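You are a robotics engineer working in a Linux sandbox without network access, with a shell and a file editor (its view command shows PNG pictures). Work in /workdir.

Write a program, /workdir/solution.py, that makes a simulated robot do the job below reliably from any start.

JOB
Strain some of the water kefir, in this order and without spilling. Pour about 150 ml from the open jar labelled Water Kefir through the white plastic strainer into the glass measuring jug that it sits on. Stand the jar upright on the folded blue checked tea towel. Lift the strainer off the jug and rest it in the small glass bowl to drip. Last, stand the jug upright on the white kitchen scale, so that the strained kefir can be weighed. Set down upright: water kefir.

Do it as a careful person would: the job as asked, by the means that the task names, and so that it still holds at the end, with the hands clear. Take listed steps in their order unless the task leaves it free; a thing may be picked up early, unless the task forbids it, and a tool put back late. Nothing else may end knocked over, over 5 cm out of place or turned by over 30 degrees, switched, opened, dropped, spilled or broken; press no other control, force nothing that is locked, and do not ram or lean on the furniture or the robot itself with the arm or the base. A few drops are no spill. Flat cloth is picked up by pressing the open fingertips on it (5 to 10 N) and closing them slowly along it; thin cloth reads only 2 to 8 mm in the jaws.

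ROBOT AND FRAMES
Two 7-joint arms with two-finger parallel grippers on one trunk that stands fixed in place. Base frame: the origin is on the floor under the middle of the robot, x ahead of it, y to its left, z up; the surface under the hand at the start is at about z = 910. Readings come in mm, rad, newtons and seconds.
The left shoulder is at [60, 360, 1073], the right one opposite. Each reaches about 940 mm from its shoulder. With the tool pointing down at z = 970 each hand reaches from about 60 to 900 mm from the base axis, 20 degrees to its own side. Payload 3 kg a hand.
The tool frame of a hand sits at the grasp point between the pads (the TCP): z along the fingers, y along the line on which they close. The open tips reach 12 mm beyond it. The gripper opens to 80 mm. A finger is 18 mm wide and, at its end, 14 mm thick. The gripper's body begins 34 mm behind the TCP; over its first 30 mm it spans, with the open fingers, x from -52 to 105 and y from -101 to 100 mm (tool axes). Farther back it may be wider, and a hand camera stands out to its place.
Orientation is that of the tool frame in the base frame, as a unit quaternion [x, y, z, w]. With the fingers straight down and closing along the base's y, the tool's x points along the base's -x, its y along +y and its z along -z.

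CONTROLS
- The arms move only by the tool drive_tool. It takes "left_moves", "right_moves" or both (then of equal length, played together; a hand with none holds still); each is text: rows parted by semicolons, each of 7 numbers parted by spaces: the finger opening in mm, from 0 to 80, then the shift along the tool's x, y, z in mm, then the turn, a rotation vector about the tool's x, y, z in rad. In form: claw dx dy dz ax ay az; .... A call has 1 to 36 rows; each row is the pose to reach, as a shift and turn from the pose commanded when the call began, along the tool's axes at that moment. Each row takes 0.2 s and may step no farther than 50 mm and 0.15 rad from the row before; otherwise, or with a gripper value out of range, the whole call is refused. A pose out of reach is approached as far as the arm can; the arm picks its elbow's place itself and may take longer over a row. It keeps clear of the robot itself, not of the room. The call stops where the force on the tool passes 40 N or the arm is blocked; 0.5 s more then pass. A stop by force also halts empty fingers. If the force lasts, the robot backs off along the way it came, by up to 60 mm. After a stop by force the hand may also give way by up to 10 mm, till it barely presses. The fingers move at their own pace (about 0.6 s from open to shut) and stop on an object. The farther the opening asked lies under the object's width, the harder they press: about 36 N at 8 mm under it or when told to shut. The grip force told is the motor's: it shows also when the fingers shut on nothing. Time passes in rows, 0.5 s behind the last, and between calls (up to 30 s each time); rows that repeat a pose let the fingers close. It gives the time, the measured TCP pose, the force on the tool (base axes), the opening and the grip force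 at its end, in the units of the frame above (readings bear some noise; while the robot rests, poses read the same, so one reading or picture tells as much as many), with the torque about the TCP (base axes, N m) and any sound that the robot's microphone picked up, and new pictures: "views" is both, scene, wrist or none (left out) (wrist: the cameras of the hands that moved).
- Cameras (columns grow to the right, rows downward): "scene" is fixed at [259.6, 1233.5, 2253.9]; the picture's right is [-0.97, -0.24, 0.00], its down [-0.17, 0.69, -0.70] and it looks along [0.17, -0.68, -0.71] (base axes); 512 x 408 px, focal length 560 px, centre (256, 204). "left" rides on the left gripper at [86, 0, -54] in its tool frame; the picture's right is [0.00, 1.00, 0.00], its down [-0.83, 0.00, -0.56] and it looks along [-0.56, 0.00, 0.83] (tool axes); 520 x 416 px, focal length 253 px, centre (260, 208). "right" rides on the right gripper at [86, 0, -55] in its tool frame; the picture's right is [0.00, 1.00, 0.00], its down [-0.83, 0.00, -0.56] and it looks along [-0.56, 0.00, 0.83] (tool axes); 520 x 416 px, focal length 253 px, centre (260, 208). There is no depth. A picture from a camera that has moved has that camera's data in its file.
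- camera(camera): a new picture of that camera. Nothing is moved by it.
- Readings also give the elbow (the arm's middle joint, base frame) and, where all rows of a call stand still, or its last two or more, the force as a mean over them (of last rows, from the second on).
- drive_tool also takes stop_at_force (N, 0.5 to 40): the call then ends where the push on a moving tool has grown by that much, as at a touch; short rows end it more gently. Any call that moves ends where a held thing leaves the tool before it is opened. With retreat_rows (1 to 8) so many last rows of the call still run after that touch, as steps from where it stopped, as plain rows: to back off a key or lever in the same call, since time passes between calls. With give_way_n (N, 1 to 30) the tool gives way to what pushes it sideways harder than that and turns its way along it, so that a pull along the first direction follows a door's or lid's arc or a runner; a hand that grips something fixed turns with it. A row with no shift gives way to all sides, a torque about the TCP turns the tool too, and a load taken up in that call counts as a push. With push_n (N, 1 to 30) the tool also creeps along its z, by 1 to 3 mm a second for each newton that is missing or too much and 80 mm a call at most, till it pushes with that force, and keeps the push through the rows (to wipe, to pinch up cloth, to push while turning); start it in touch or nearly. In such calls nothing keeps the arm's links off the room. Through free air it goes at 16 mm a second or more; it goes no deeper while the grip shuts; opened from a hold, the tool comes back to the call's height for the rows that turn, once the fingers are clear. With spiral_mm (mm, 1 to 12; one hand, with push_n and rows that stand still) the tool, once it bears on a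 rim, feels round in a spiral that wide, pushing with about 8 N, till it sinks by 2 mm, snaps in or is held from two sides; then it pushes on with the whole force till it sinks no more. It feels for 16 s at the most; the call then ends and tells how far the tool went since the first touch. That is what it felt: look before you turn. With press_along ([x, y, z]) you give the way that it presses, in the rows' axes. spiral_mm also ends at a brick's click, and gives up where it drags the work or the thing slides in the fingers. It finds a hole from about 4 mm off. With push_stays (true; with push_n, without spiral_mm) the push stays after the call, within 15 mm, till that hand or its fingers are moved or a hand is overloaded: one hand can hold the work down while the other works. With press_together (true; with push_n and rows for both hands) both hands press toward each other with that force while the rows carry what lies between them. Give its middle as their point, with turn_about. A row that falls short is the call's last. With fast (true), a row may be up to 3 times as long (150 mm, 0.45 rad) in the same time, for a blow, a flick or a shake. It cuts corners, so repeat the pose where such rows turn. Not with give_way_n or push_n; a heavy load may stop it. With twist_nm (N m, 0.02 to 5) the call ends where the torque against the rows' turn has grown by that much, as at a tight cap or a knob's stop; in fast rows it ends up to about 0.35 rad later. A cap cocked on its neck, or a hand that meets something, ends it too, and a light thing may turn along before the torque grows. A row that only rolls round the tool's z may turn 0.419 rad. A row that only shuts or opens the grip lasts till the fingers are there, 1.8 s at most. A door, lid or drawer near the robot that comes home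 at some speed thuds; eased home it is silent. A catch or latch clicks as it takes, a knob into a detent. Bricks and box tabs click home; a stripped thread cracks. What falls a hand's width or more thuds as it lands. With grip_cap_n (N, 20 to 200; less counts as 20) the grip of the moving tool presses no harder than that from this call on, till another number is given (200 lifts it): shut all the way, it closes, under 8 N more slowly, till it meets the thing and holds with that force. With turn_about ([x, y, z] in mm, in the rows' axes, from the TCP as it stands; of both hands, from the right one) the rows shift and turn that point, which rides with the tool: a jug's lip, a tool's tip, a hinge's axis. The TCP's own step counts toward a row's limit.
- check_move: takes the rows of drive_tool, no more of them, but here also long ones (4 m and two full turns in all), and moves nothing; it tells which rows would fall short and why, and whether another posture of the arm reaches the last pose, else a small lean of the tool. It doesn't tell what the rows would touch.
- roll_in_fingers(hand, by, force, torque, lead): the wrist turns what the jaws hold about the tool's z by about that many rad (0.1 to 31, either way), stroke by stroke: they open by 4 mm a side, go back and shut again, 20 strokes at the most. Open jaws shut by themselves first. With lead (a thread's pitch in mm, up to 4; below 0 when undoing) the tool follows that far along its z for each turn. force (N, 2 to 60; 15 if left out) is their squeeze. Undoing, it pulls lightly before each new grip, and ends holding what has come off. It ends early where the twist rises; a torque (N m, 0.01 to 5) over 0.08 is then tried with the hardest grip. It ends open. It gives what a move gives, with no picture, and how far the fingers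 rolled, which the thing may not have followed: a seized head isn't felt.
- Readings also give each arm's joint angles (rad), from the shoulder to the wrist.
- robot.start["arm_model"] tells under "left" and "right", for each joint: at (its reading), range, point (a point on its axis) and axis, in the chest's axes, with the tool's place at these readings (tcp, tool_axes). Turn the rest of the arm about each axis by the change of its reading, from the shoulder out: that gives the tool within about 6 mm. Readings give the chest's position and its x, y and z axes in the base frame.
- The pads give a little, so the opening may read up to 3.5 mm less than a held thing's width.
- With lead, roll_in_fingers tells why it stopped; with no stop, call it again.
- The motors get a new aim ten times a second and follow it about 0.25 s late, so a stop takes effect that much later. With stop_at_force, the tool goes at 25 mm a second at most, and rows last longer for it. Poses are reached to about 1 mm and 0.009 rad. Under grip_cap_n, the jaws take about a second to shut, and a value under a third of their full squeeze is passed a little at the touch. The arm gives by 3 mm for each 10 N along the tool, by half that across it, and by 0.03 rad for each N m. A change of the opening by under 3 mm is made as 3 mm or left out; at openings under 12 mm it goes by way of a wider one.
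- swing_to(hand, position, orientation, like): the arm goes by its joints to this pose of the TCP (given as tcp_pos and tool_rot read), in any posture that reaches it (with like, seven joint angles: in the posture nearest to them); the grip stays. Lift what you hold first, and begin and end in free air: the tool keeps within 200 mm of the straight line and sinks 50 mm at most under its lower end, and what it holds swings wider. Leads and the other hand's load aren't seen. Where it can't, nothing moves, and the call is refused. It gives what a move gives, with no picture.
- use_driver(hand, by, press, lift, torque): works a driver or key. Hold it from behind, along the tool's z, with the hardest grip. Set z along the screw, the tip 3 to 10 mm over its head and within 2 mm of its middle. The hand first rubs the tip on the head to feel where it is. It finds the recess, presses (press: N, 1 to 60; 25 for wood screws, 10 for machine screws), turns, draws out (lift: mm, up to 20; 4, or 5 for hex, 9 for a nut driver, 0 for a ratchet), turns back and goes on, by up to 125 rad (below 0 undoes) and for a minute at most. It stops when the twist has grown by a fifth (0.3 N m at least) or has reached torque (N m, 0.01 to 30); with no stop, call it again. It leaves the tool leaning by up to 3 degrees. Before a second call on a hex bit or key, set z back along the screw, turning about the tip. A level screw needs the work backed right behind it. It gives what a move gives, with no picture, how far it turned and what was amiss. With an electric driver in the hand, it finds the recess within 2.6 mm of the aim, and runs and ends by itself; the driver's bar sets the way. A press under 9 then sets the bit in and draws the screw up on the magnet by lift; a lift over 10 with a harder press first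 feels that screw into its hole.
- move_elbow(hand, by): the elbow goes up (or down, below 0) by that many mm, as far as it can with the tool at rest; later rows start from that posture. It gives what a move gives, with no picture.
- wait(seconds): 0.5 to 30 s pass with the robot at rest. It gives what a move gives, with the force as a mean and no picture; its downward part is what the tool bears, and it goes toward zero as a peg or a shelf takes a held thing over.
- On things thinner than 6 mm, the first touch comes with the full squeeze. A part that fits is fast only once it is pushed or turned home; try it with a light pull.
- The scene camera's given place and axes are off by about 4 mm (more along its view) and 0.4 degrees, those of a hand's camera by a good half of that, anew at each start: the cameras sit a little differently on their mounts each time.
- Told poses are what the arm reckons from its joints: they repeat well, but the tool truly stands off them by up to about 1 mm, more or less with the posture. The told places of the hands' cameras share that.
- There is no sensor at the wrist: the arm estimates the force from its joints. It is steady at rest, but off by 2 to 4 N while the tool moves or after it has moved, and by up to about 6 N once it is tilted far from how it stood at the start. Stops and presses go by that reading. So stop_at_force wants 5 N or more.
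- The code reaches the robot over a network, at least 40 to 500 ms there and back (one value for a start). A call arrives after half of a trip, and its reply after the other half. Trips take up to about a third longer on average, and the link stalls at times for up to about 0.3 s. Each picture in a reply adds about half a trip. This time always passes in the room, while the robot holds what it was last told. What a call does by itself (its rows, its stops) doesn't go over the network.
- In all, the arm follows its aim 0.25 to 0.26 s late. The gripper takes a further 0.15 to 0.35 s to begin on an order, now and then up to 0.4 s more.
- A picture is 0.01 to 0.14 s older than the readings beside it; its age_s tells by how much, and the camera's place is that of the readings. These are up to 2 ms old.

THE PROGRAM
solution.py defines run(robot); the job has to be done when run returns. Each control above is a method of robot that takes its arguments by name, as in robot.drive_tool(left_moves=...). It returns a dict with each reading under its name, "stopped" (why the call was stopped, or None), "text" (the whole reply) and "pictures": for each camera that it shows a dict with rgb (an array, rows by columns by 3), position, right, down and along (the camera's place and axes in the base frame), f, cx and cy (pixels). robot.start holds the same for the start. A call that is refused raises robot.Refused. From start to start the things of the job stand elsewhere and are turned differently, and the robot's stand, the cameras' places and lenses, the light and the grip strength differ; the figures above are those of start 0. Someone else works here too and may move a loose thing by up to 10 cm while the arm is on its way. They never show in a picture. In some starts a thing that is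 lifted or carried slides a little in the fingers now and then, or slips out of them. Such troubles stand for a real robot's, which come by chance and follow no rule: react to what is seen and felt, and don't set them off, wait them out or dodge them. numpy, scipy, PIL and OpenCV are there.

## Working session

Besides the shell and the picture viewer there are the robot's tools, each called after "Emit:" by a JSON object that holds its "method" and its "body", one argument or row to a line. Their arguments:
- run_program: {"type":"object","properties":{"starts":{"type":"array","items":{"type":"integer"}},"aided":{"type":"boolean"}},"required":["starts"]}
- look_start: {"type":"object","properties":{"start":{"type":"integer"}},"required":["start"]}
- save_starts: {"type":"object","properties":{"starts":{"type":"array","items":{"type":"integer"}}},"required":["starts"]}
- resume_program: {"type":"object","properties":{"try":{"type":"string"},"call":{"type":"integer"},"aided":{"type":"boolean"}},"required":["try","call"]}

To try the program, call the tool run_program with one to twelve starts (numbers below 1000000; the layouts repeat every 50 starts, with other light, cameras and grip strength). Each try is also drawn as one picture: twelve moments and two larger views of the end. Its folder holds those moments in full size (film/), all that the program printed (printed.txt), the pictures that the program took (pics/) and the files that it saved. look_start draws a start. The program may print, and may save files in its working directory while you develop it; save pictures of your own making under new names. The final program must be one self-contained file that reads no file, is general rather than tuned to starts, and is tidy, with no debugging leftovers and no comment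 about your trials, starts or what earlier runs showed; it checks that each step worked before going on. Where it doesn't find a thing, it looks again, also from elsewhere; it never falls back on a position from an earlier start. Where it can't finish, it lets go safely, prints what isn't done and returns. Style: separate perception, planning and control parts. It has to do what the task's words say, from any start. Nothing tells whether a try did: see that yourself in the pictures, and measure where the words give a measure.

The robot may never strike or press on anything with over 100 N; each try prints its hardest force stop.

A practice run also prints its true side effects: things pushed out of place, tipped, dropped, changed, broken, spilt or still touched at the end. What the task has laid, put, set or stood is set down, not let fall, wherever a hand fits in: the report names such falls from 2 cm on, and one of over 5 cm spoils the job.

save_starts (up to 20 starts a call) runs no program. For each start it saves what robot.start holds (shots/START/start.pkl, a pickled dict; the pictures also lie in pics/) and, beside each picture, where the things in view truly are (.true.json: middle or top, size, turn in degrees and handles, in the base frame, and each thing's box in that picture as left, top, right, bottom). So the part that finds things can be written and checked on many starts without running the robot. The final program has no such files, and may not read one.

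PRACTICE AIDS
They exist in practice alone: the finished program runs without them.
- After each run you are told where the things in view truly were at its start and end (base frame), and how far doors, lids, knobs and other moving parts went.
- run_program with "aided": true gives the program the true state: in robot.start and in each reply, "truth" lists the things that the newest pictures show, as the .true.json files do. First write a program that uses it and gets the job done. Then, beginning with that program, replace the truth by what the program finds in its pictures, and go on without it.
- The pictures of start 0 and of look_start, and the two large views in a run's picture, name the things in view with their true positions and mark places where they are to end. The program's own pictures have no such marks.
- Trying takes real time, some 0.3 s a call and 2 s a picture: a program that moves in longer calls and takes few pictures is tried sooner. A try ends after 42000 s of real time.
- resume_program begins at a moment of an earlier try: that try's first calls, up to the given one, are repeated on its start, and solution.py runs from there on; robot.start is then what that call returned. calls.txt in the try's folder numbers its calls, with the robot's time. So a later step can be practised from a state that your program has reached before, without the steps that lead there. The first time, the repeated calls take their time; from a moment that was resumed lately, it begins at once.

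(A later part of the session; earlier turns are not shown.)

View /tmp/right.png

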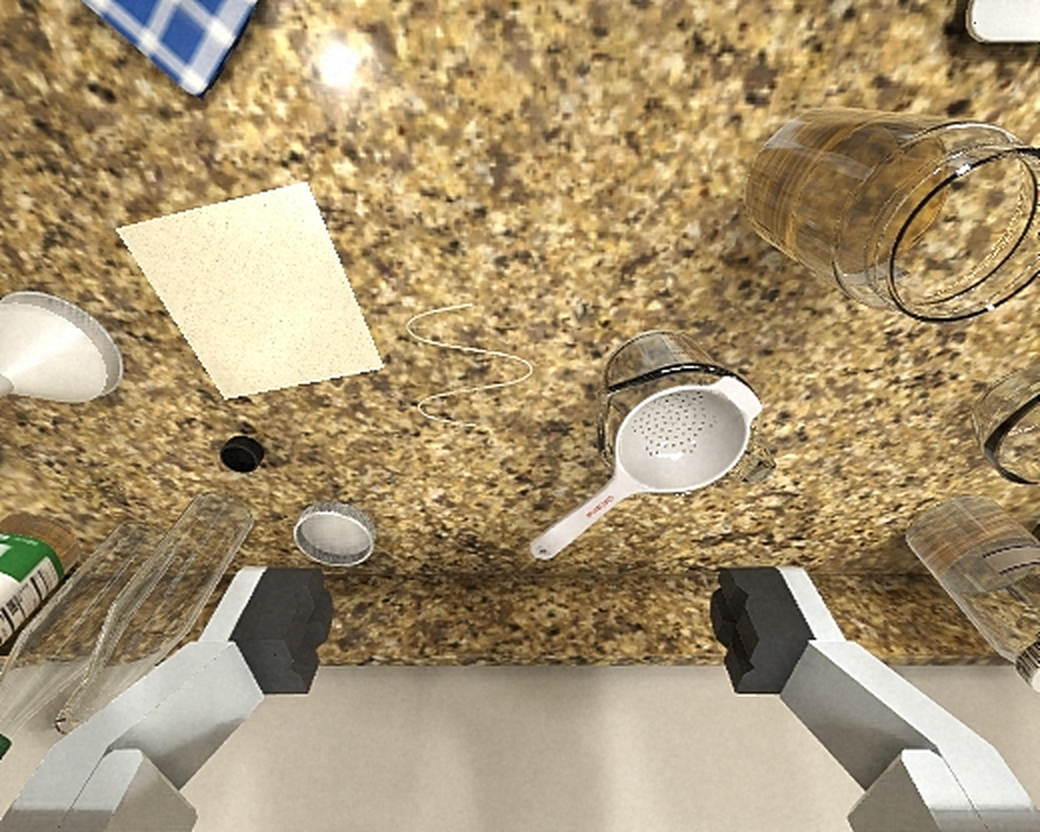

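View /tmp/scene.png

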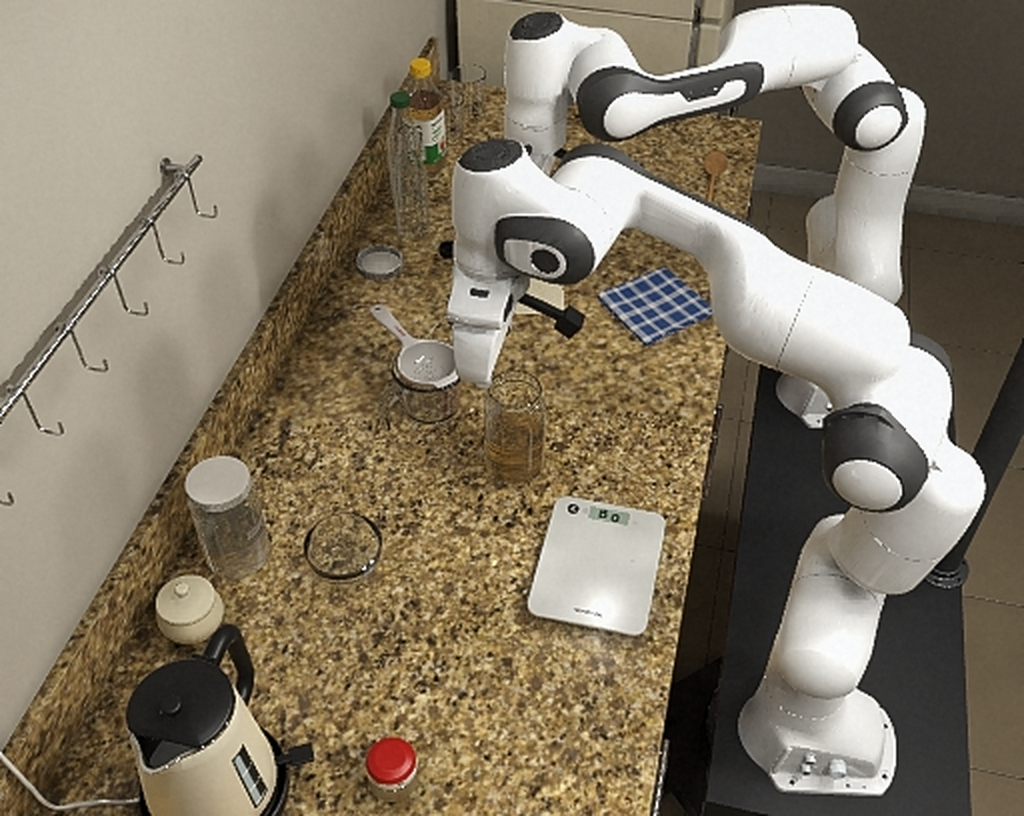

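```bash
cd /workdir; cat > dev/base.py <<'E'
import numpy as np, json, pickle
from scipy.spatial.transform import Rotation as Rot
from PIL import Image
def unit(v):
    v=np.asarray(v,float); return v/np.linalg.norm(v)
CAM_POS=np.array([86.,0,-54.5]); CAM_AX=np.array([[0,1,0],[-0.8268,0,-0.5625],[-0.5625,0,0.8268]])
def tool_for_cam(cpos,target,up=(0,0,1),roll=0):
    al=unit(np.array(target,float)-cpos)
    # picture's "down" is tool -x mostly; for the default pose that is base +x
    dn=np.array(up,float); dn=unit(dn-al*(dn@al)); rt=np.cross(dn,al)
    C=np.array([rt,dn,al]); C=Rot.from_rotvec(al*roll).apply(C)
    R=C.T@CAM_AX
    R=Rot.from_matrix(R).as_matrix()
    return np.array(cpos,float)-R@CAM_POS,R
class Arm:
    def __init__(s,start,hand):
        m=start['arm_model'][hand]; s.at=np.array(m['at']); s.rng=np.array(m['range']); s.pt=np.array(m['point']); s.ax=np.array([unit(a) for a in m['axis']])
        s.tcp=np.array(m['tcp']); s.R0=Rot.from_matrix(np.array(m['tool_axes']).T).as_matrix()
        s.cp=np.array(start['chest position']); s.cR=np.array(start['chest axes']).T
    def fk(s,q):
        R=s.cR.copy(); t=s.cp.copy(); P=[];A=[]
        for i in range(7):
            P.append(R@s.pt[i]+t);A.append(R@s.ax[i])
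            Ri=Rot.from_rotvec(s.ax[i]*(q[i]-s.at[i])).as_matrix()
            t=t+R@(s.pt[i]-Ri@s.pt[i]); R=R@Ri
        return R@s.tcp+t,R@s.R0,np.array(P),np.array(A)
    def ik(s,p,R,q0,n=80):
        q=np.array(q0,float)
        for _ in range(n):
            p1,R1,P,A=s.fk(q)
            e=np.r_[(p-p1)/300,Rot.from_matrix(R@R1.T).as_rotvec()]
            if np.linalg.norm(e)<1e-3: return q,True
            J=np.vstack([np.cross(A,p1-P).T/300,A.T])
            dq=J.T@np.linalg.solve(J@J.T+1e-3*np.eye(6),e)
            q=np.clip(q+dq*min(1,0.4/np.abs(dq).max()),s.rng[:,0]+.03,s.rng[:,1]-.03)
        return q,False
def savepic(name,p):
    Image.fromarray(p['rgb']).save(name+'.png')
    json.dump({k:(v.tolist() if hasattr(v,'tolist') else v) for k,v in p.items() if k!='rgb'},open(name+'.json','w'))
class Bot:
    def __init__(s,robot):
        s.r=robot; s.last=robot.start; s.arm={h:Arm(robot.start,h) for h in('left','right')}
        s.cmd={h:s.meas(h) for h in('left','right')}; s.open={'left':80,'right':80}
    def meas(s,h):
        return np.array(s.last[h+'_tcp_pos']),Rot.from_quat(s.last[h+'_tool_rot']).as_matrix()
    def path(s,h,poses,opening=None,step=40,astep=.12,hold=0,**kw):
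        if opening is not None: s.open[h]=opening
        seq=[];p0,R0=s.cmd[h]
        for p,R in poses:
            p=np.array(p,float); rv=Rot.from_matrix(R0.T@R).as_rotvec()
            n=max(1,int(np.ceil(max(np.linalg.norm(p-p0)/step,np.linalg.norm(rv)/astep))))
            seq+=[(p0+(p-p0)*k/n,R0@Rot.from_rotvec(rv*k/n).as_matrix()) for k in range(1,n+1)]
            p0,R0=p,R
        seq+=[seq[-1]]*hold
        while seq:
            part,seq=seq[:36],seq[36:]; p0,R0=s.cmd[h]
            rows=';'.join(' '.join('%.4f'%v for v in [s.open[h],*(R0.T@(p-p0)),*Rot.from_matrix(R0.T@R).as_rotvec()]) for p,R in part)
            s.last=s.r.drive_tool(**{h+'_moves':rows},**kw)
            s.cmd[h]=part[-1]
            pm,Rm=s.meas(h)
            if s.last['stopped'] or np.linalg.norm(pm-part[-1][0])>15:
                print('STOP',s.last['text']); s.cmd[h]=(pm,Rm); break
        return s.last
    def go(s,h,p,R=None,**kw):
        return s.path(h,[(p,s.cmd[h][1] if R is None else R)],**kw)
    def swing(s,h,p,R,like=None):
        kw={} if like is None else {'like':[float(v) for v in like]}
        s.last=s.r.swing_to(hand=h,position=[float(v) for v in p],orientation=[float(v) for v in Rot.from_matrix(R).as_quat()],**kw)
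        s.cmd[h]=(np.array(p,float),R); return s.last
    def pic(s,c):
        return s.r.camera(camera=c)['pictures'][c]
def thing(rep,name):
    for t in rep['truth']:
        if t['name']==name: return t
E
cat > dev/e1.py <<'E'
def run(robot):
    b=Bot(robot)
    print(robot.start.keys()); print(type(robot.start['truth']))
    jar=np.array([536,91,994.]); jug=np.array([708,14,958.]); bowl=np.array([727,345,939.])
    def look(h,c,t,up=(0,0,1)):
        p,R=tool_for_cam(np.array(c,float),t,up)
        try:
            r=b.go(h,p,R,hold=2); print(h,np.round(p),r[h+'_joint angles'],r['stopped'])
            b.pic(h)
        except robot.Refused as e: print('refused',e)
    b.go('right',[450,-350,1300])
    look('left',[536,91,1300],jar,(1,0,0))
    look('left',[400,91,1250],jar+[0,0,50])
    look('left',[330,130,1120],jar+[0,0,50])
    look('left',[330,200,1080],jar+[0,0,20])
    look('left',[400,250,1300],jar)
    look('left',[700,0,1230],jug,(1,0,0))
    look('left',[600,150,1200],jug)
    look('left',[700,345,1200],bowl,(1,0,0))
    look('left',[560,345,1080],bowl)
    look('left',[370,260,1200],[370,260,920],(1,0,0))
    b.go('left',[450,350,1300],Rot.from_quat([0,1,0,0]).as_matrix())
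    look('right',[536,-150,1180],jar+[0,0,50])
    look('right',[500,-150,1075],jar+[0,0,84])
    look('right',[500,-150,1010],jar+[0,0,0])
    look('right',[560,-150,1050],jug)
    look('right',[560,-180,1000],jug+[0,0,30])
    look('right',[660,-170,1100],jug+[0,0,30])
E
cat dev/base.py dev/e1.py > solution.py
```

```text
(no output)
```

Emit:
{"method": "run_program", "body": {
  "starts": [0],
  "aided": true
}}

```text
start 0: the program ran to its end; ended at 41 s after 34 calls; force stops 0; side effects: none; picture: runs/003_start0/film.png
truly, at the start (base frame, mm): water kefir jar middle [536.0, 91.0, 994.0], turned 87.0 degrees; glass measuring jug middle [708.0, 14.0, 958.0], turned 60.0 degrees; folded tea towel middle [376.0, -338.0, 918.0], turned 136.0 degrees; white plastic strainer middle [741.0, -35.0, 996.0], turned -40.0 degrees; small glass bowl middle [727.0, 345.0, 939.0], turned 108.0 degrees; kitchen scale pan top [370.0, 278.0, 928.0], turned 0.0 degrees; cotton string middle [692.0, -175.0, 911.0]; kitchen scale tare button middle [425.0, 174.0, 929.0], slid to -0.0 (shut 0.0, open 2.0); kitchen scale middle [370.0, 260.0, 919.0], turned 0.0 degrees; muslin jar cover middle [630.0, -340.0, 910.0], its own corners [[535.0, -278.0, 910.0], [568.0, -435.0, 910.0], [725.0, -402.0, 910.0], [692.0, -245.0, 910.0]], 100% lying open; white jar lid middle [890.0, 360.0, 1073.0], turned -82.0 degrees
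truly, at the end (base frame, mm): water kefir jar middle [536.0, 91.0, 994.0], turned 87.0 degrees; glass measuring jug middle [708.0, 14.0, 958.0], turned 60.0 degrees; folded tea towel middle [376.0, -338.0, 918.0], turned 136.0 degrees; white plastic strainer middle [741.0, -35.0, 996.0], turned -40.0 degrees; small glass bowl middle [727.0, 345.0, 939.0], turned 108.0 degrees; kitchen scale pan top [370.0, 278.0, 928.0], turned 0.0 degrees; cotton string middle [692.0, -175.0, 911.0]; muslin jar cover middle [630.0, -340.0, 910.0], its own corners [[535.0, -278.0, 910.0], [568.0, -435.0, 910.0], [725.0, -402.0, 910.0], [692.0, -245.0, 910.0]], 100% lying open; white jar lid middle [900.0, -330.0, 918.0], turned -70.0 degrees; kitchen scale tare button middle [425.0, 174.0, 929.0], slid to -0.0 (shut 0.0, open 2.0); kitchen scale middle [370.0, 260.0, 919.0], turned 0.0 degrees; glass bottle middle [870.0, -450.0, 1023.0], turned -100.0 degrees
truly, parts that move: kitchen scale tare button slides from 0 (shut) to 2 (open) mm: -0 at the start, -0 to -0 on the way, -0 at the end; kettle switch turns from 0 (shut) to 14 (open) degrees: 0 at the start, 0 to 0 on the way, 0 at the end; kettle lid turns from 0 (shut) to 82 (open) degrees: -0 at the start, -0 to -0 on the way, -0 at the end; dial turns from 0 (shut) to 355 (open) degrees: 0 at the start, 0 to 0 on the way, 0 at the end; top left unit drawer slides from 0 (shut) to 475 (open) mm: 0 at the start, 0 to 0 on the way, 0 at the end
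nt angles: [0.489, 0.853, -0.18, 0.459, 0.215, 2.204, 0.133]
left_elbow: [323.9, 236.0, 1220.0]
left hand out of reach, approached as far as the arm can: row 6 (row 6: the arm is stretched; short by 9.0 mm and 0.017 rad)
right_tcp_pos: [449.8, -349.9, 1300.2]
right_tool_rot: [0.0, 1.0, 0.0, 0.0]
right_force: [1.5, -2.7, 0.2]
right_wrist_torque: [0.23, 0.27, -0.04]
right_width: 79.9
right_gripper_force: 0.1
right_joint angles: [0.202, -0.487, -0.124, 1.965, -0.059, 1.66, 0.087]
right_elbow: [-11.9, -384.8, 1391.1]
left joints allow a turn about the tool's z of: [3.84, -1.92]
chest position: [0.2, 0.1, 1072.9]
chest axes: [[1.0, 0.0, 0.0], [0.0, 1.0, -0.0001], [0.0, 0.0001, 1.0]]
left [ 743.    5. 1138.] [0.489, 0.853, -0.18, 0.459, 0.215, 2.204, 0.133] None
left [ 654.   82. 1148.] [0.529, 0.295, -0.112, 1.484, 0.045, 1.344, -0.483] None
STOP t: 20.3
left_tcp_pos: [725.6, 286.1, 1119.4]
left_tool_rot: [0.1, 0.977, 0.0, -0.188]
left_force: [-0.8, 1.0, 1.8]
left_wrist_torque: [-0.07, -0.11, 0.18]
left_width: 79.9
left_gripper_force: 0.2
left_joint angles: [0.201, 0.857, -0.239, 0.609, 0.164, 2.063, -0.147]
left_elbow: [349.0, 320.9, 1219.1]
left hand out of reach, approached as far as the arm can: row 8 (row 8: the arm is stretched; short by 33.0 mm and 0.122 rad)
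right_tcp_pos: [449.9, -349.8, 1300.2]
right_tool_rot: [0.0, 1.0, 0.0, 0.0]
right_force: [0.4, -2.1, -0.1]
right_wrist_torque: [0.31, 0.18, -0.02]
right_width: 79.9
right_gripper_force: 0.1
right_joint angles: [0.202, -0.487, -0.124, 1.963, -0.058, 1.66, 0.087]
right_elbow: [-11.9, -384.8, 1391.1]
left joints allow a turn about the tool's z of: [3.665, -2.269]
chest position: [0.1, 0.0, 1072.9]
chest axes: [[1.0, 0.0, 0.0001], [0.0, 1.0, 0.0001], [-0.0001, -0.0001, 1.0]]
left [ 750.  345. 1111.] [0.201, 0.857, -0.239, 0.609, 0.164, 2.063, -0.147] None
left [ 657.  345. 1051.] [0.239, 0.052, -0.215, 2.142, 0.003, 0.681, 0.017] None
left [ 410.  260. 1107.] [0.316, -0.201, -0.105, 2.166, 0.108, 1.761, 0.208] None
right [ 536.  -49. 1169.] [0.656, -0.108, -0.178, 2.021, 0.452, 1.049, -1.286] None
right [ 514.  -58. 1117.] [0.721, -0.213, -0.272, 2.372, 1.236, 0.763, -1.847] None
right [ 514.  -55. 1044.] [0.73, -0.093, -0.26, 2.395, 1.321, 0.705, -1.977] None
right [ 628.  -74. 1051.] [0.735, 0.11, -0.265, 2.166, 0.62, 0.384, -0.876] None
right [ 618. -104. 1036.] [0.599, 0.077, -0.164, 2.229, 1.642, 0.393, -1.946] None
right [ 686.  -72. 1087.] [0.658, 0.307, -0.335, 1.719, 0.578, 0.946, -1.267] None
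```

```bash
cd /workdir; ls runs/003_start0 runs/003_start0/pics | head -80; cat runs/003_start0/calls.txt | head -8 | cut -c1-300; head -30 runs/003_start0/printed.txt
cat > dev/mont.py <<'E'
import sys
from PIL import Image, ImageDraw
def mont(files,out,cols=3,scale=1.0):
    ims=[Image.open(f).convert('RGB') for f in files]
    w=int(max(i.width for i in ims)*scale);h=int(max(i.height for i in ims)*scale)
    M=Image.new('RGB',(w*cols,h*((len(ims)+cols-1)//cols)))
    for k,(i,f) in enumerate(zip(ims,files)):
        i=i.resize((int(i.width*scale),int(i.height*scale)),Image.LANCZOS); ImageDraw.Draw(i).text((3,3),f.split('/')[-1],fill=(255,0,255)); M.paste(i,(w*(k%cols),h*(k//cols)))
    M.save(out)
if __name__=='__main__':
    mont(sys.argv[4:],sys.argv[1],int(sys.argv[2]),float(sys.argv[3]))
E
python3 dev/mont.py /tmp/m.png 4 0.9 $(ls runs/003_start0/pics/*.png | grep -v 000_)
```

```text
runs/003_start0:
calls.txt
film
film.png
pics
printed.txt
solution.py

runs/003_start0/pics:
000_left.json
000_left.png
000_right.json
000_right.png
000_scene.json
000_scene.png
003_left.json
003_left.png
006_left.json
006_left.png
008_left.json
008_left.png
010_left.json
010_left.png
013_left.json
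013_left.png
015_left.json
015_left.png
017_left.json
017_left.png
020_left.json
020_left.png
022_left.json
022_left.png
025_left.json
025_left.png
029_right.json
029_right.png
031_right.json
031_right.png
033_right.json
033_right.png
036_right.json
036_right.png
038_right.json
038_right.png
040_right.json
040_right.png
1 2.0 s drive_tool
2 4.2 s drive_tool
3 4.3 s camera
4 6.3 s drive_tool
5 6.4 s camera
6 8.6 s drive_tool
7 8.7 s camera
8 10.4 s drive_tool
dict_keys(['stopped', 'text', 't', 'left_tcp_pos', 'left_tool_rot', 'left_force', 'left_wrist_torque', 'left_width', 'left_gripper_force', 'left_joint angles', 'left_elbow', 'right_tcp_pos', 'right_tool_rot', 'right_force', 'right_wrist_torque', 'right_width', 'right_gripper_force', 'right_joint angles', 'right_elbow', 'chest position', 'chest axes', 'truth', 'pictures', 'arm_model'])
<class 'list'>
left [ 576.   91. 1207.] [0.278, 0.579, 0.182, 0.88, 0.192, 2.225, 0.531] None
left [ 485.   91. 1194.] [0.328, -0.187, 0.211, 1.957, 0.047, 1.377, 0.531] None
left [ 430.  111. 1126.] [0.314, -0.63, 0.318, 2.716, -0.159, 0.459, 0.565] None
left [ 419.  153. 1093.] [0.531, -0.689, -0.028, 2.93, -0.134, 0.206, 0.141] None
left [ 456.  185. 1246.] [0.696, -0.407, -0.222, 2.033, -0.086, 1.499, -0.363] None
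STOP t: 15.3
left_tcp_pos: [640.6, 69.3, 1174.8]
left_tool_rot: [0.15, 0.971, 0.016, -0.185]
left_force: [0.0, 0.7, 1.1]
left_wrist_torque: [0.02, -0.11, 0.29]
left_width: 79.9
left_gripper_force: 0.0
left_joint angles: [0.489, 0.853, -0.18, 0.459, 0.215, 2.204, 0.133]
left_elbow: [323.9, 236.0, 1220.0]
left hand out of reach, approached as far as the arm can: row 6 (row 6: the arm is stretched; short by 9.0 mm and 0.017 rad)
right_tcp_pos: [449.8, -349.9, 1300.2]
right_tool_rot: [0.0, 1.0, 0.0, 0.0]
right_force: [1.5, -2.7, 0.2]
right_wrist_torque: [0.23, 0.27, -0.04]
right_width: 79.9
right_gripper_force: 0.1
right_joint angles: [0.202, -0.487, -0.124, 1.965, -0.059, 1.66, 0.087]
right_elbow: [-11.9, -384.8, 1391.1]
left joints allow a turn about the tool's z of: [3.84, -1.92]
chest position: [0.2, 0.1, 1072.9]
chest axes: [[1.0, 0.0, 0.0], [0.0, 1.0, -0.0001], [0.0, 0.0001, 1.0]]
left [ 743.    5. 1138.] [0.489, 0.853, -0.18, 0.459, 0.215, 2.204, 0.133] None
left [ 654.   82. 1148.] [0.529, 0.295, -0.112, 1.484, 0.045, 1.344, -0.483] None
```

View /tmp/m.png

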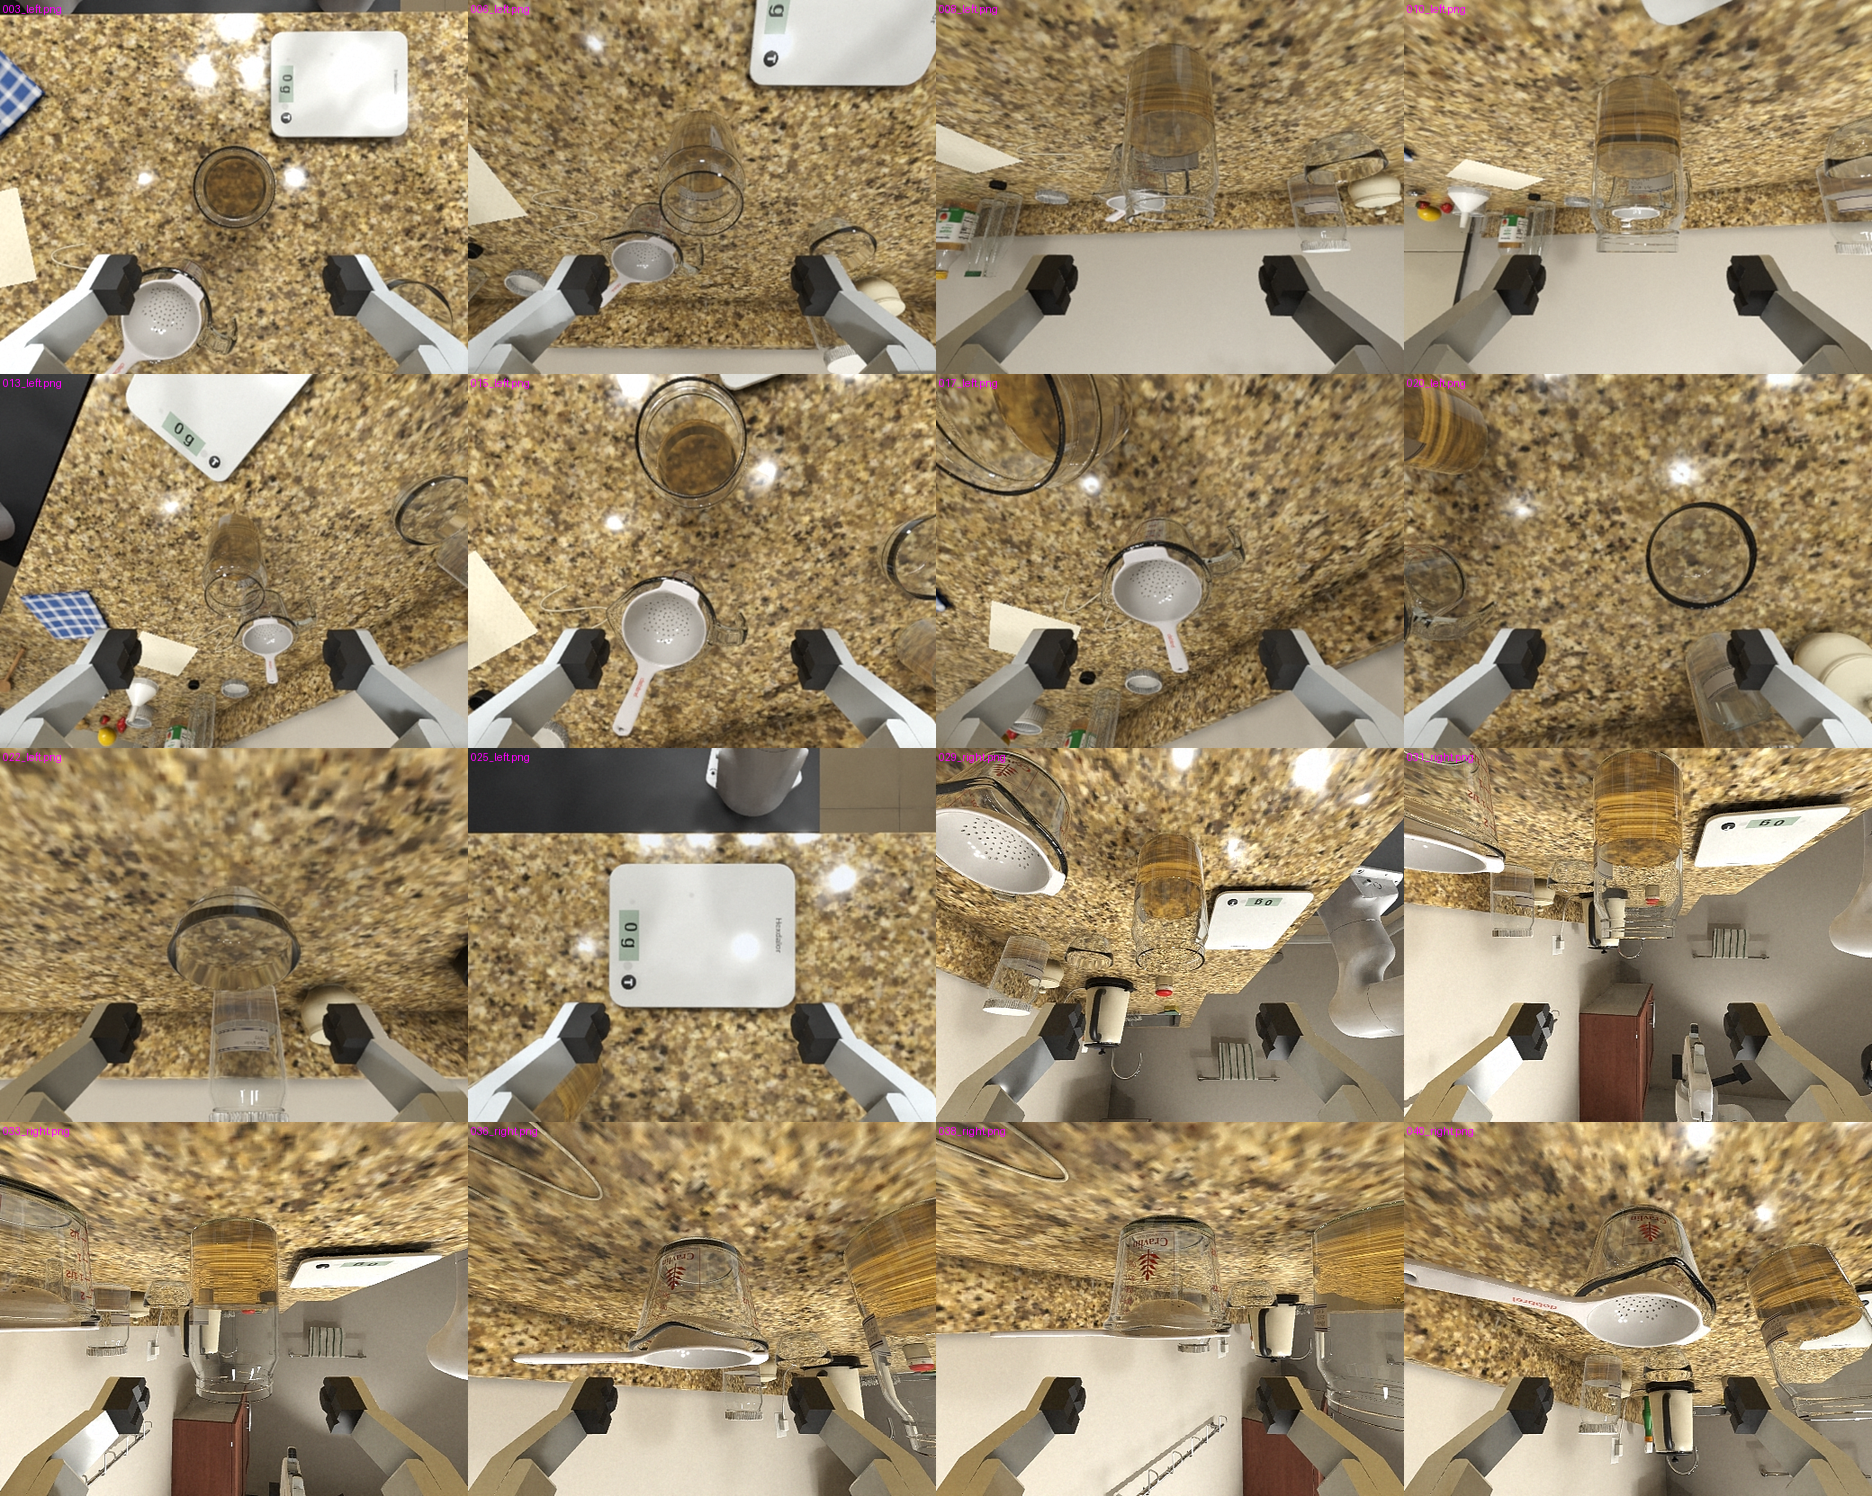

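```bash
cd /workdir; cat > dev/vis.py <<'E'
import numpy as np, json, cv2
from PIL import Image
def load(f):
    f=f.replace('.png','')
    p=json.load(open(f+'.json')); p={k:(np.array(v) if isinstance(v,list) else v) for k,v in p.items()}; p['rgb']=np.array(Image.open(f+'.png').convert('RGB')); return p
def proj(p,X):
    d=np.asarray(X,float)-p['position']; z=d@p['along']
    return np.stack([p['cx']+p['f']*(d@p['right'])/z,p['cy']+p['f']*(d@p['down'])/z],-1)
def ortho(p,o,u,v,ur,vr,res):
    U,V=np.meshgrid(np.arange(*ur,res),np.arange(vr[1],vr[0],-res))
    X=np.array(o,float)+U[...,None]*np.array(u,float)+V[...,None]*np.array(v,float)
    q=(proj(p,X)-0.5).astype(np.float32)
    return cv2.remap(p['rgb'],q[...,0],q[...,1],cv2.INTER_CUBIC)
def grid(im,ur,vr,res,st=10):
    im=im.copy(); ov=im.copy()
    for u in range(int(np.ceil(ur[0]/st)*st),int(ur[1]),st):
        x=int((u-ur[0])/res); cv2.line(ov,(x,0),(x,im.shape[0]),(0,255,255),1)
        if u%(2*st)==0: cv2.putText(im,str(u),(x-8,10),0,.35,(255,0,255)); cv2.putText(ov,str(u),(x-8,10),0,.35,(255,0,255))
    for v in range(int(np.ceil(vr[0]/st)*st),int(vr[1]),st):
        y=int((vr[1]-v)/res); cv2.line(ov,(0,y),(im.shape[1],y),(0,255,255),1)
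        cv2.putText(im,str(v),(0,y),0,.35,(255,0,255)); cv2.putText(ov,str(v),(0,y),0,.35,(255,0,255))
    return cv2.addWeighted(im,.8,ov,.2,0)
def side(p,c,ur,vr,res):
    d=np.array([c[0],c[1],0])-p['position']*[1,1,0]; d/=np.linalg.norm(d); u=np.cross(d,[0,0,1])
    return grid(ortho(p,[c[0],c[1],910],u,[0,0,1],ur,vr,res),ur,vr,res)
E
python3 - <<'E'
import sys; sys.path.insert(0,'dev')
from vis import *
D='runs/003_start0/pics/'
a=side(load(D+'031_right'),(536,91),(-65,65),(-10,190),.22)
b=side(load(D+'033_right'),(536,91),(-65,65),(-10,190),.22)
c=side(load(D+'010_left'),(536,91),(-65,65),(-10,190),.22)
Image.fromarray(np.hstack([a,b,c])).save('/tmp/m.png')
E
```

```text
(no output)
```

View /tmp/m.png

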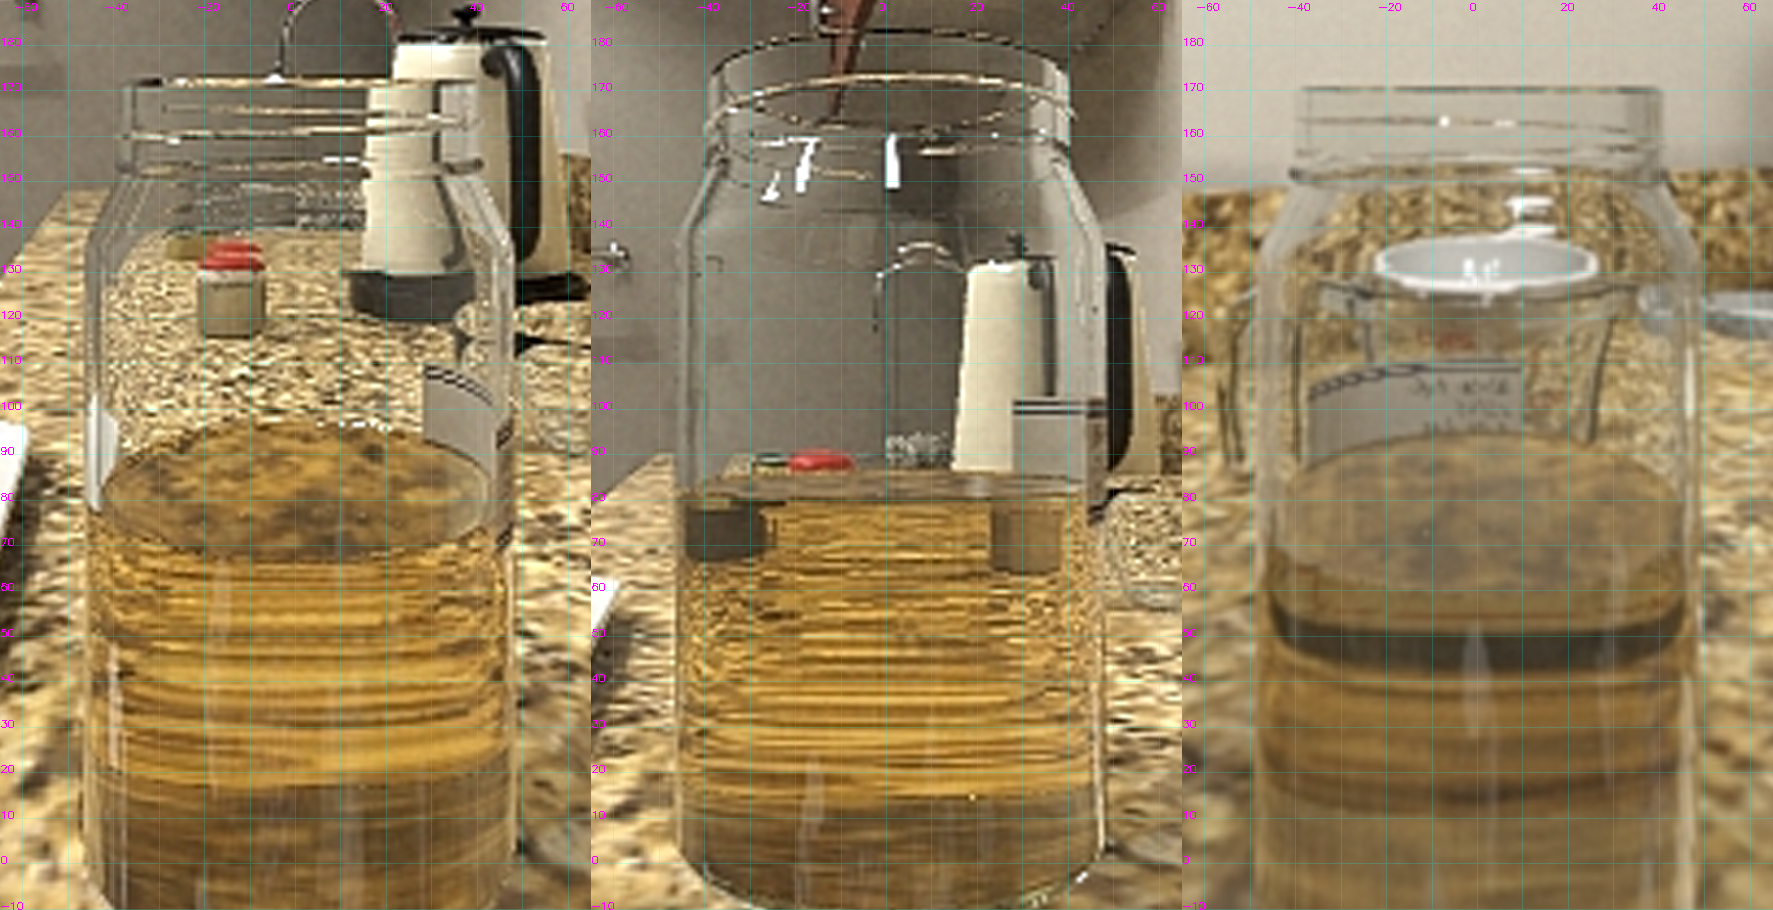

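```bash
cd /workdir; python3 - <<'E'
import sys; sys.path.insert(0,'dev')
from vis import *
D='runs/003_start0/pics/'
def top(p,c,z,ur,vr,res,yaw=0):
    a=np.radians(yaw); return grid(ortho(p,[c[0],c[1],z],[np.cos(a),np.sin(a),0],[-np.sin(a),np.cos(a),0],ur,vr,res),ur,vr,res)
a=top(load(D+'015_left'),(741,-35),1012,(-130,130),(-80,130),.3,-40)
b=top(load(D+'017_left'),(741,-35),1006,(-130,130),(-80,130),.3,-40)
c=side(load(D+'038_right'),(701,-1),(-130,130),(-20,120),.3)
d=side(load(D+'022_left'),(727,345),(-130,130),(-20,120),.3)
Image.fromarray(np.vstack([np.hstack([a,b]),np.hstack([c,d])])).save('/tmp/m.png')
print(load(D+'038_right')['position'],load(D+'022_left')['position'])
E
```

```text
[ 561.2 -178.4 1000.9] [ 561.4  345.9 1081.4]
```

View /tmp/m.png

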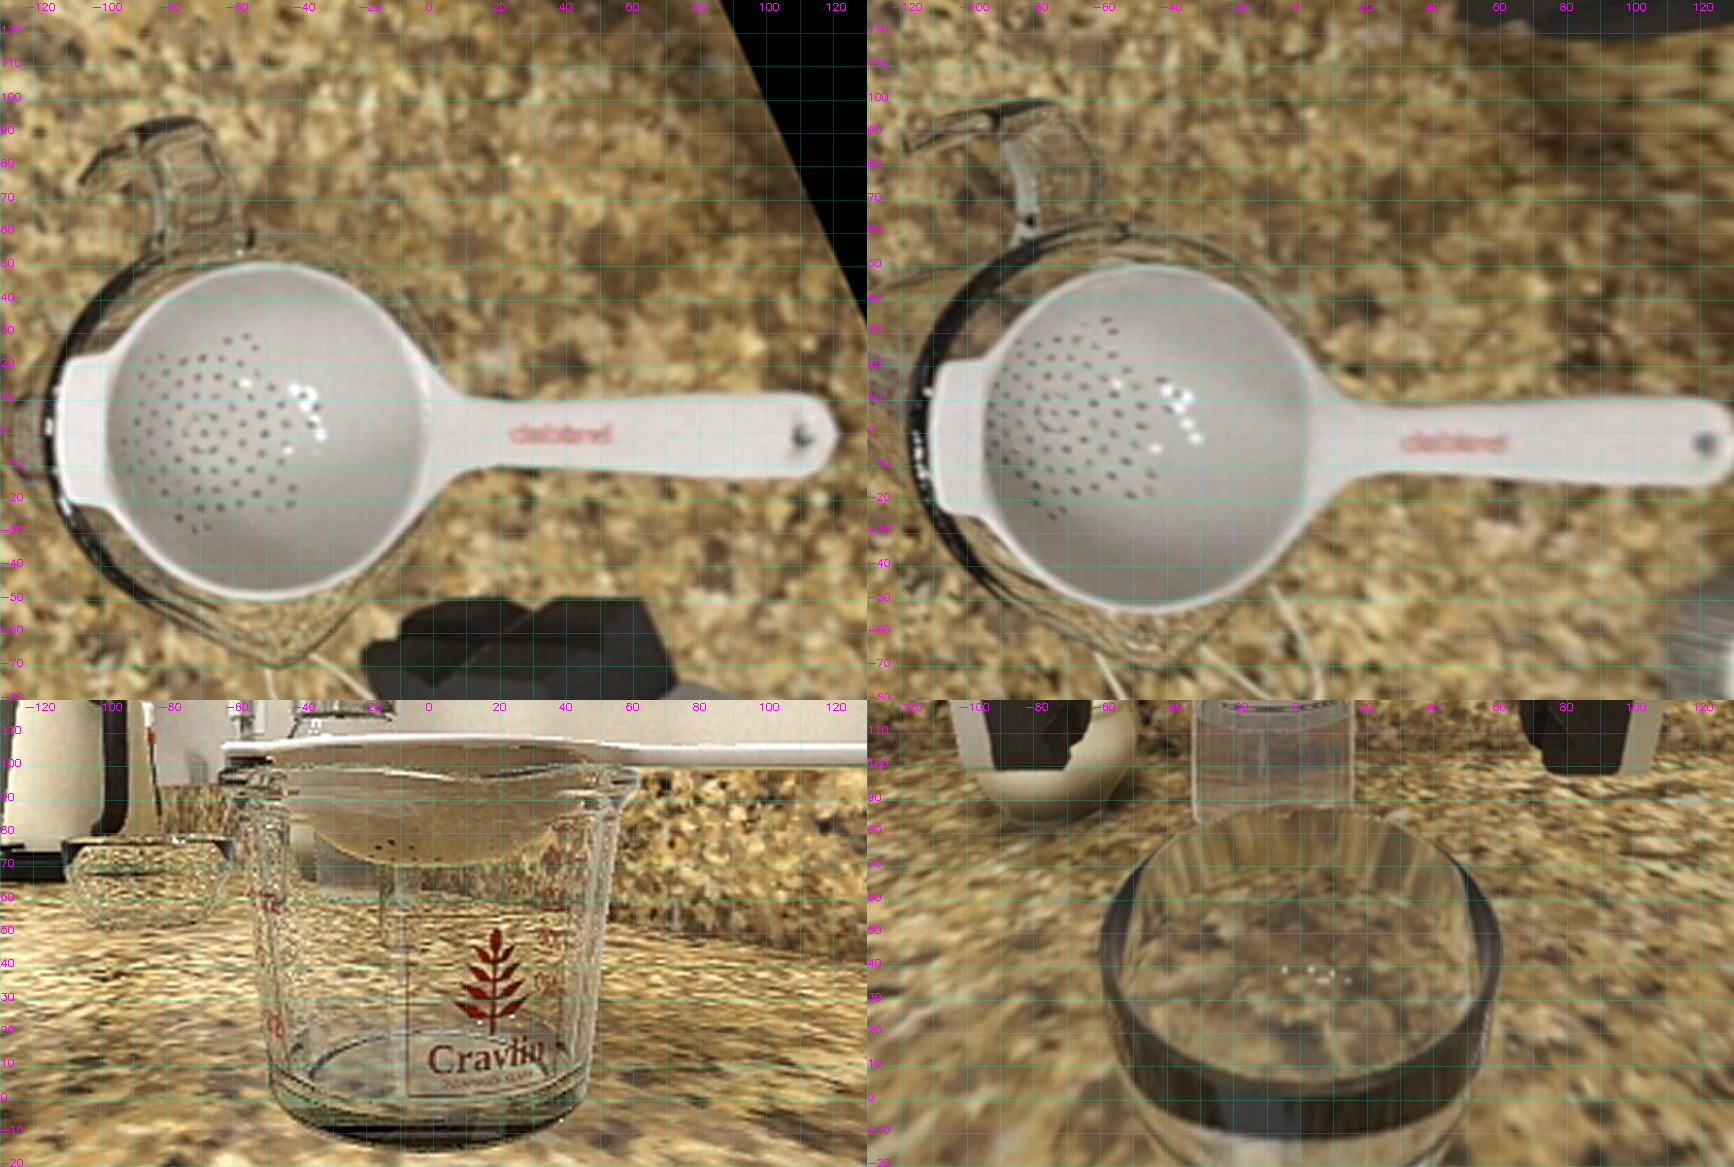

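```bash
cd /workdir; cat > dev/e2.py <<'E'
DOWN=Rot.from_quat([0,1,0,0]).as_matrix()
def Rz(d): return Rot.from_euler('z',d,degrees=True).as_matrix()
def brief(r,h): return (r['t'],r[h+'_tcp_pos'],r[h+'_force'],r[h+'_wrist_torque'],r[h+'_width'],r[h+'_gripper_force'],r['stopped'])
def run(robot):
    b=Bot(robot)
    def look(h,c,t,up=(0,0,1)):
        p,R=tool_for_cam(np.array(c,float),t,up)
        r=b.go(h,p,R,hold=2); b.pic(h)
    b.go('left',[450,420,1300])
    b.go('right',[480,-50,1230],DOWN)
    look('left',[480,260,1240],[480,-50,1290])
    b.go('right',[480,-50,1230],Rz(90)@DOWN,hold=2); b.pic('left')
    b.go('left',[450,420,1300],DOWN)
    r=b.go('right',[536,91,1120],Rz(60)@DOWN,hold=2); b.pic('right')
    print(thing(r,'water kefir jar'))
    r=b.go('right',[536,91,1095],hold=2); print(brief(r,'right'))
    for z in [1088,1084,1080,1076,1072,1068,1064]:
        r=b.go('right',[536,91,z],stop_at_force=8,views='wrist' if z==1072 else 'none'); print(brief(r,'right'))
        if r['stopped']: break
    r=b.go('right',b.cmd['right'][0],opening=0,hold=5); print(brief(r,'right'))
    r=b.go('right',b.cmd['right'][0]+[0,0,50],hold=5,step=10,views='wrist'); print(brief(r,'right'));print(thing(r,'water kefir jar'))
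    for k in range(4):
        r=robot.wait(seconds=3); print(brief(r,'right'))
E
cat dev/base.py dev/e2.py > solution.py
```

```text
(no output)
```

Emit:
{"method": "run_program", "body": {
  "starts": [0],
  "aided": true
}}

```text
start 0: the program ran to its end; ended at 44 s after 23 calls; force stops 0; side effects: kefir jar is still touched; picture: runs/004_start0/film.png
truly, at the start (base frame, mm): water kefir jar middle [536.0, 91.0, 994.0], turned 87.0 degrees; glass measuring jug middle [708.0, 14.0, 958.0], turned 60.0 degrees; folded tea towel middle [376.0, -338.0, 918.0], turned 136.0 degrees; white plastic strainer middle [741.0, -35.0, 996.0], turned -40.0 degrees; small glass bowl middle [727.0, 345.0, 939.0], turned 108.0 degrees; kitchen scale pan top [370.0, 278.0, 928.0], turned 0.0 degrees; cotton string middle [692.0, -175.0, 911.0]; kitchen scale tare button middle [425.0, 174.0, 929.0], slid to -0.0 (shut 0.0, open 2.0); kitchen scale middle [370.0, 260.0, 919.0], turned 0.0 degrees; muslin jar cover middle [630.0, -340.0, 910.0], its own corners [[535.0, -278.0, 910.0], [568.0, -435.0, 910.0], [725.0, -402.0, 910.0], [692.0, -245.0, 910.0]], 100% lying open; white jar lid middle [890.0, 360.0, 1073.0], turned -82.0 degrees
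truly, at the end (base frame, mm): water kefir jar middle [536.0, 91.0, 1035.0], turned 88.0 degrees; glass measuring jug middle [708.0, 14.0, 958.0], turned 60.0 degrees; folded tea towel middle [376.0, -338.0, 918.0], turned 136.0 degrees; white plastic strainer middle [741.0, -35.0, 996.0], turned -40.0 degrees; small glass bowl middle [727.0, 345.0, 939.0], turned 108.0 degrees; kitchen scale pan top [370.0, 278.0, 928.0], turned 0.0 degrees; kitchen scale tare button middle [425.0, 174.0, 929.0], slid to -0.0 (shut 0.0, open 2.0); kitchen scale middle [370.0, 260.0, 919.0], turned 0.0 degrees; dial middle [560.0, 640.0, 958.0], turned to 0.0 degrees (shut 0.0, open 355.0); white jar lid middle [890.0, 360.0, 1073.0], turned -82.0 degrees; kitchen timer middle [560.0, 640.0, 927.0], turned -80.0 degrees
truly, parts that move: kitchen scale tare button slides from 0 (shut) to 2 (open) mm: -0 at the start, -0 to -0 on the way, -0 at the end; dial turns from 0 (shut) to 355 (open) degrees: 0 at the start, 0 to 0 on the way, 0 at the end
{'name': 'water kefir jar', 'centre': [536.0, 91.0, 994.0], 'size': [94.0, 94.0, 168.0], 'yaw': 87.0, 'tilt': 0, 'foot_top_z': [910.0, 1078.0]}
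(19.7, [536.0, 91.4, 1095.0], [0.0, -0.5, 1.6], [0.12, 0.18, -0.02], 79.9, 0.1, None)
(20.6, [535.6, 91.3, 1087.9], [0.4, -1.1, 2.0], [0.18, 0.1, 0.04], 79.9, 0.0, None)
(21.4, [535.6, 91.4, 1084.3], [0.5, -0.6, 2.4], [0.14, 0.22, 0.02], 79.9, 0.1, None)
(22.2, [535.6, 91.4, 1080.1], [0.7, -1.5, 1.6], [0.25, 0.27, 0.01], 79.9, 0.2, None)
(23.0, [535.6, 91.5, 1075.8], [1.1, -0.8, 2.1], [0.16, 0.33, 0.0], 79.9, 0.0, None)
(23.8, [535.8, 91.5, 1071.8], [1.1, -0.8, 1.8], [0.2, 0.3, 0.15], 79.9, 0.0, None)
(24.6, [536.2, 91.3, 1070.7], [0.8, -1.9, 6.8], [0.21, 0.22, 0.15], 79.9, 0.1, None)
(25.4, [536.2, 91.3, 1070.6], [-1.7, -3.0, 13.4], [0.05, -0.04, 0.21], 80.1, 0.4, None)
(27.4, [536.2, 91.4, 1070.5], [-1.5, -3.1, 13.4], [0.19, 0.13, 0.15], 79.7, 35.0, None)
(30.0, [536.5, 90.9, 1113.5], [0.8, -2.2, -9.2], [0.18, 0.19, -0.15], 78.5, 31.7, None)
{'name': 'water kefir jar', 'centre': [536.0, 91.0, 1035.0], 'size': [94.0, 94.0, 168.0], 'yaw': 88.0, 'tilt': 0, 'foot_top_z': [951.0, 1119.0]}
(33.6, [536.5, 90.9, 1113.5], [0.8, -1.9, -9.3], [0.15, 0.16, -0.16], 78.5, 31.5, None)
(37.2, [536.5, 90.9, 1113.5], [0.6, -2.1, -9.1], [0.16, 0.18, -0.16], 78.5, 30.8, None)
(40.8, [536.5, 90.9, 1113.5], [0.9, -2.3, -9.1], [0.18, 0.2, -0.16], 78.5, 30.9, None)
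(44.4, [536.5, 90.9, 1113.5], [0.9, -2.1, -9.1], [0.16, 0.2, -0.15], 78.5, 31.0, None)
```

```bash
cd /workdir; ls runs/004_start0/pics/*.png; python3 dev/mont.py /tmp/m.png 3 1.2 $(ls runs/004_start0/pics/*.png | grep -v 000_)
```

```text
runs/004_start0/pics/000_left.png
runs/004_start0/pics/000_right.png
runs/004_start0/pics/000_scene.png
runs/004_start0/pics/005_left.png
runs/004_start0/pics/007_left.png
runs/004_start0/pics/011_right.png
runs/004_start0/pics/018_right.png
runs/004_start0/pics/023_right.png
```

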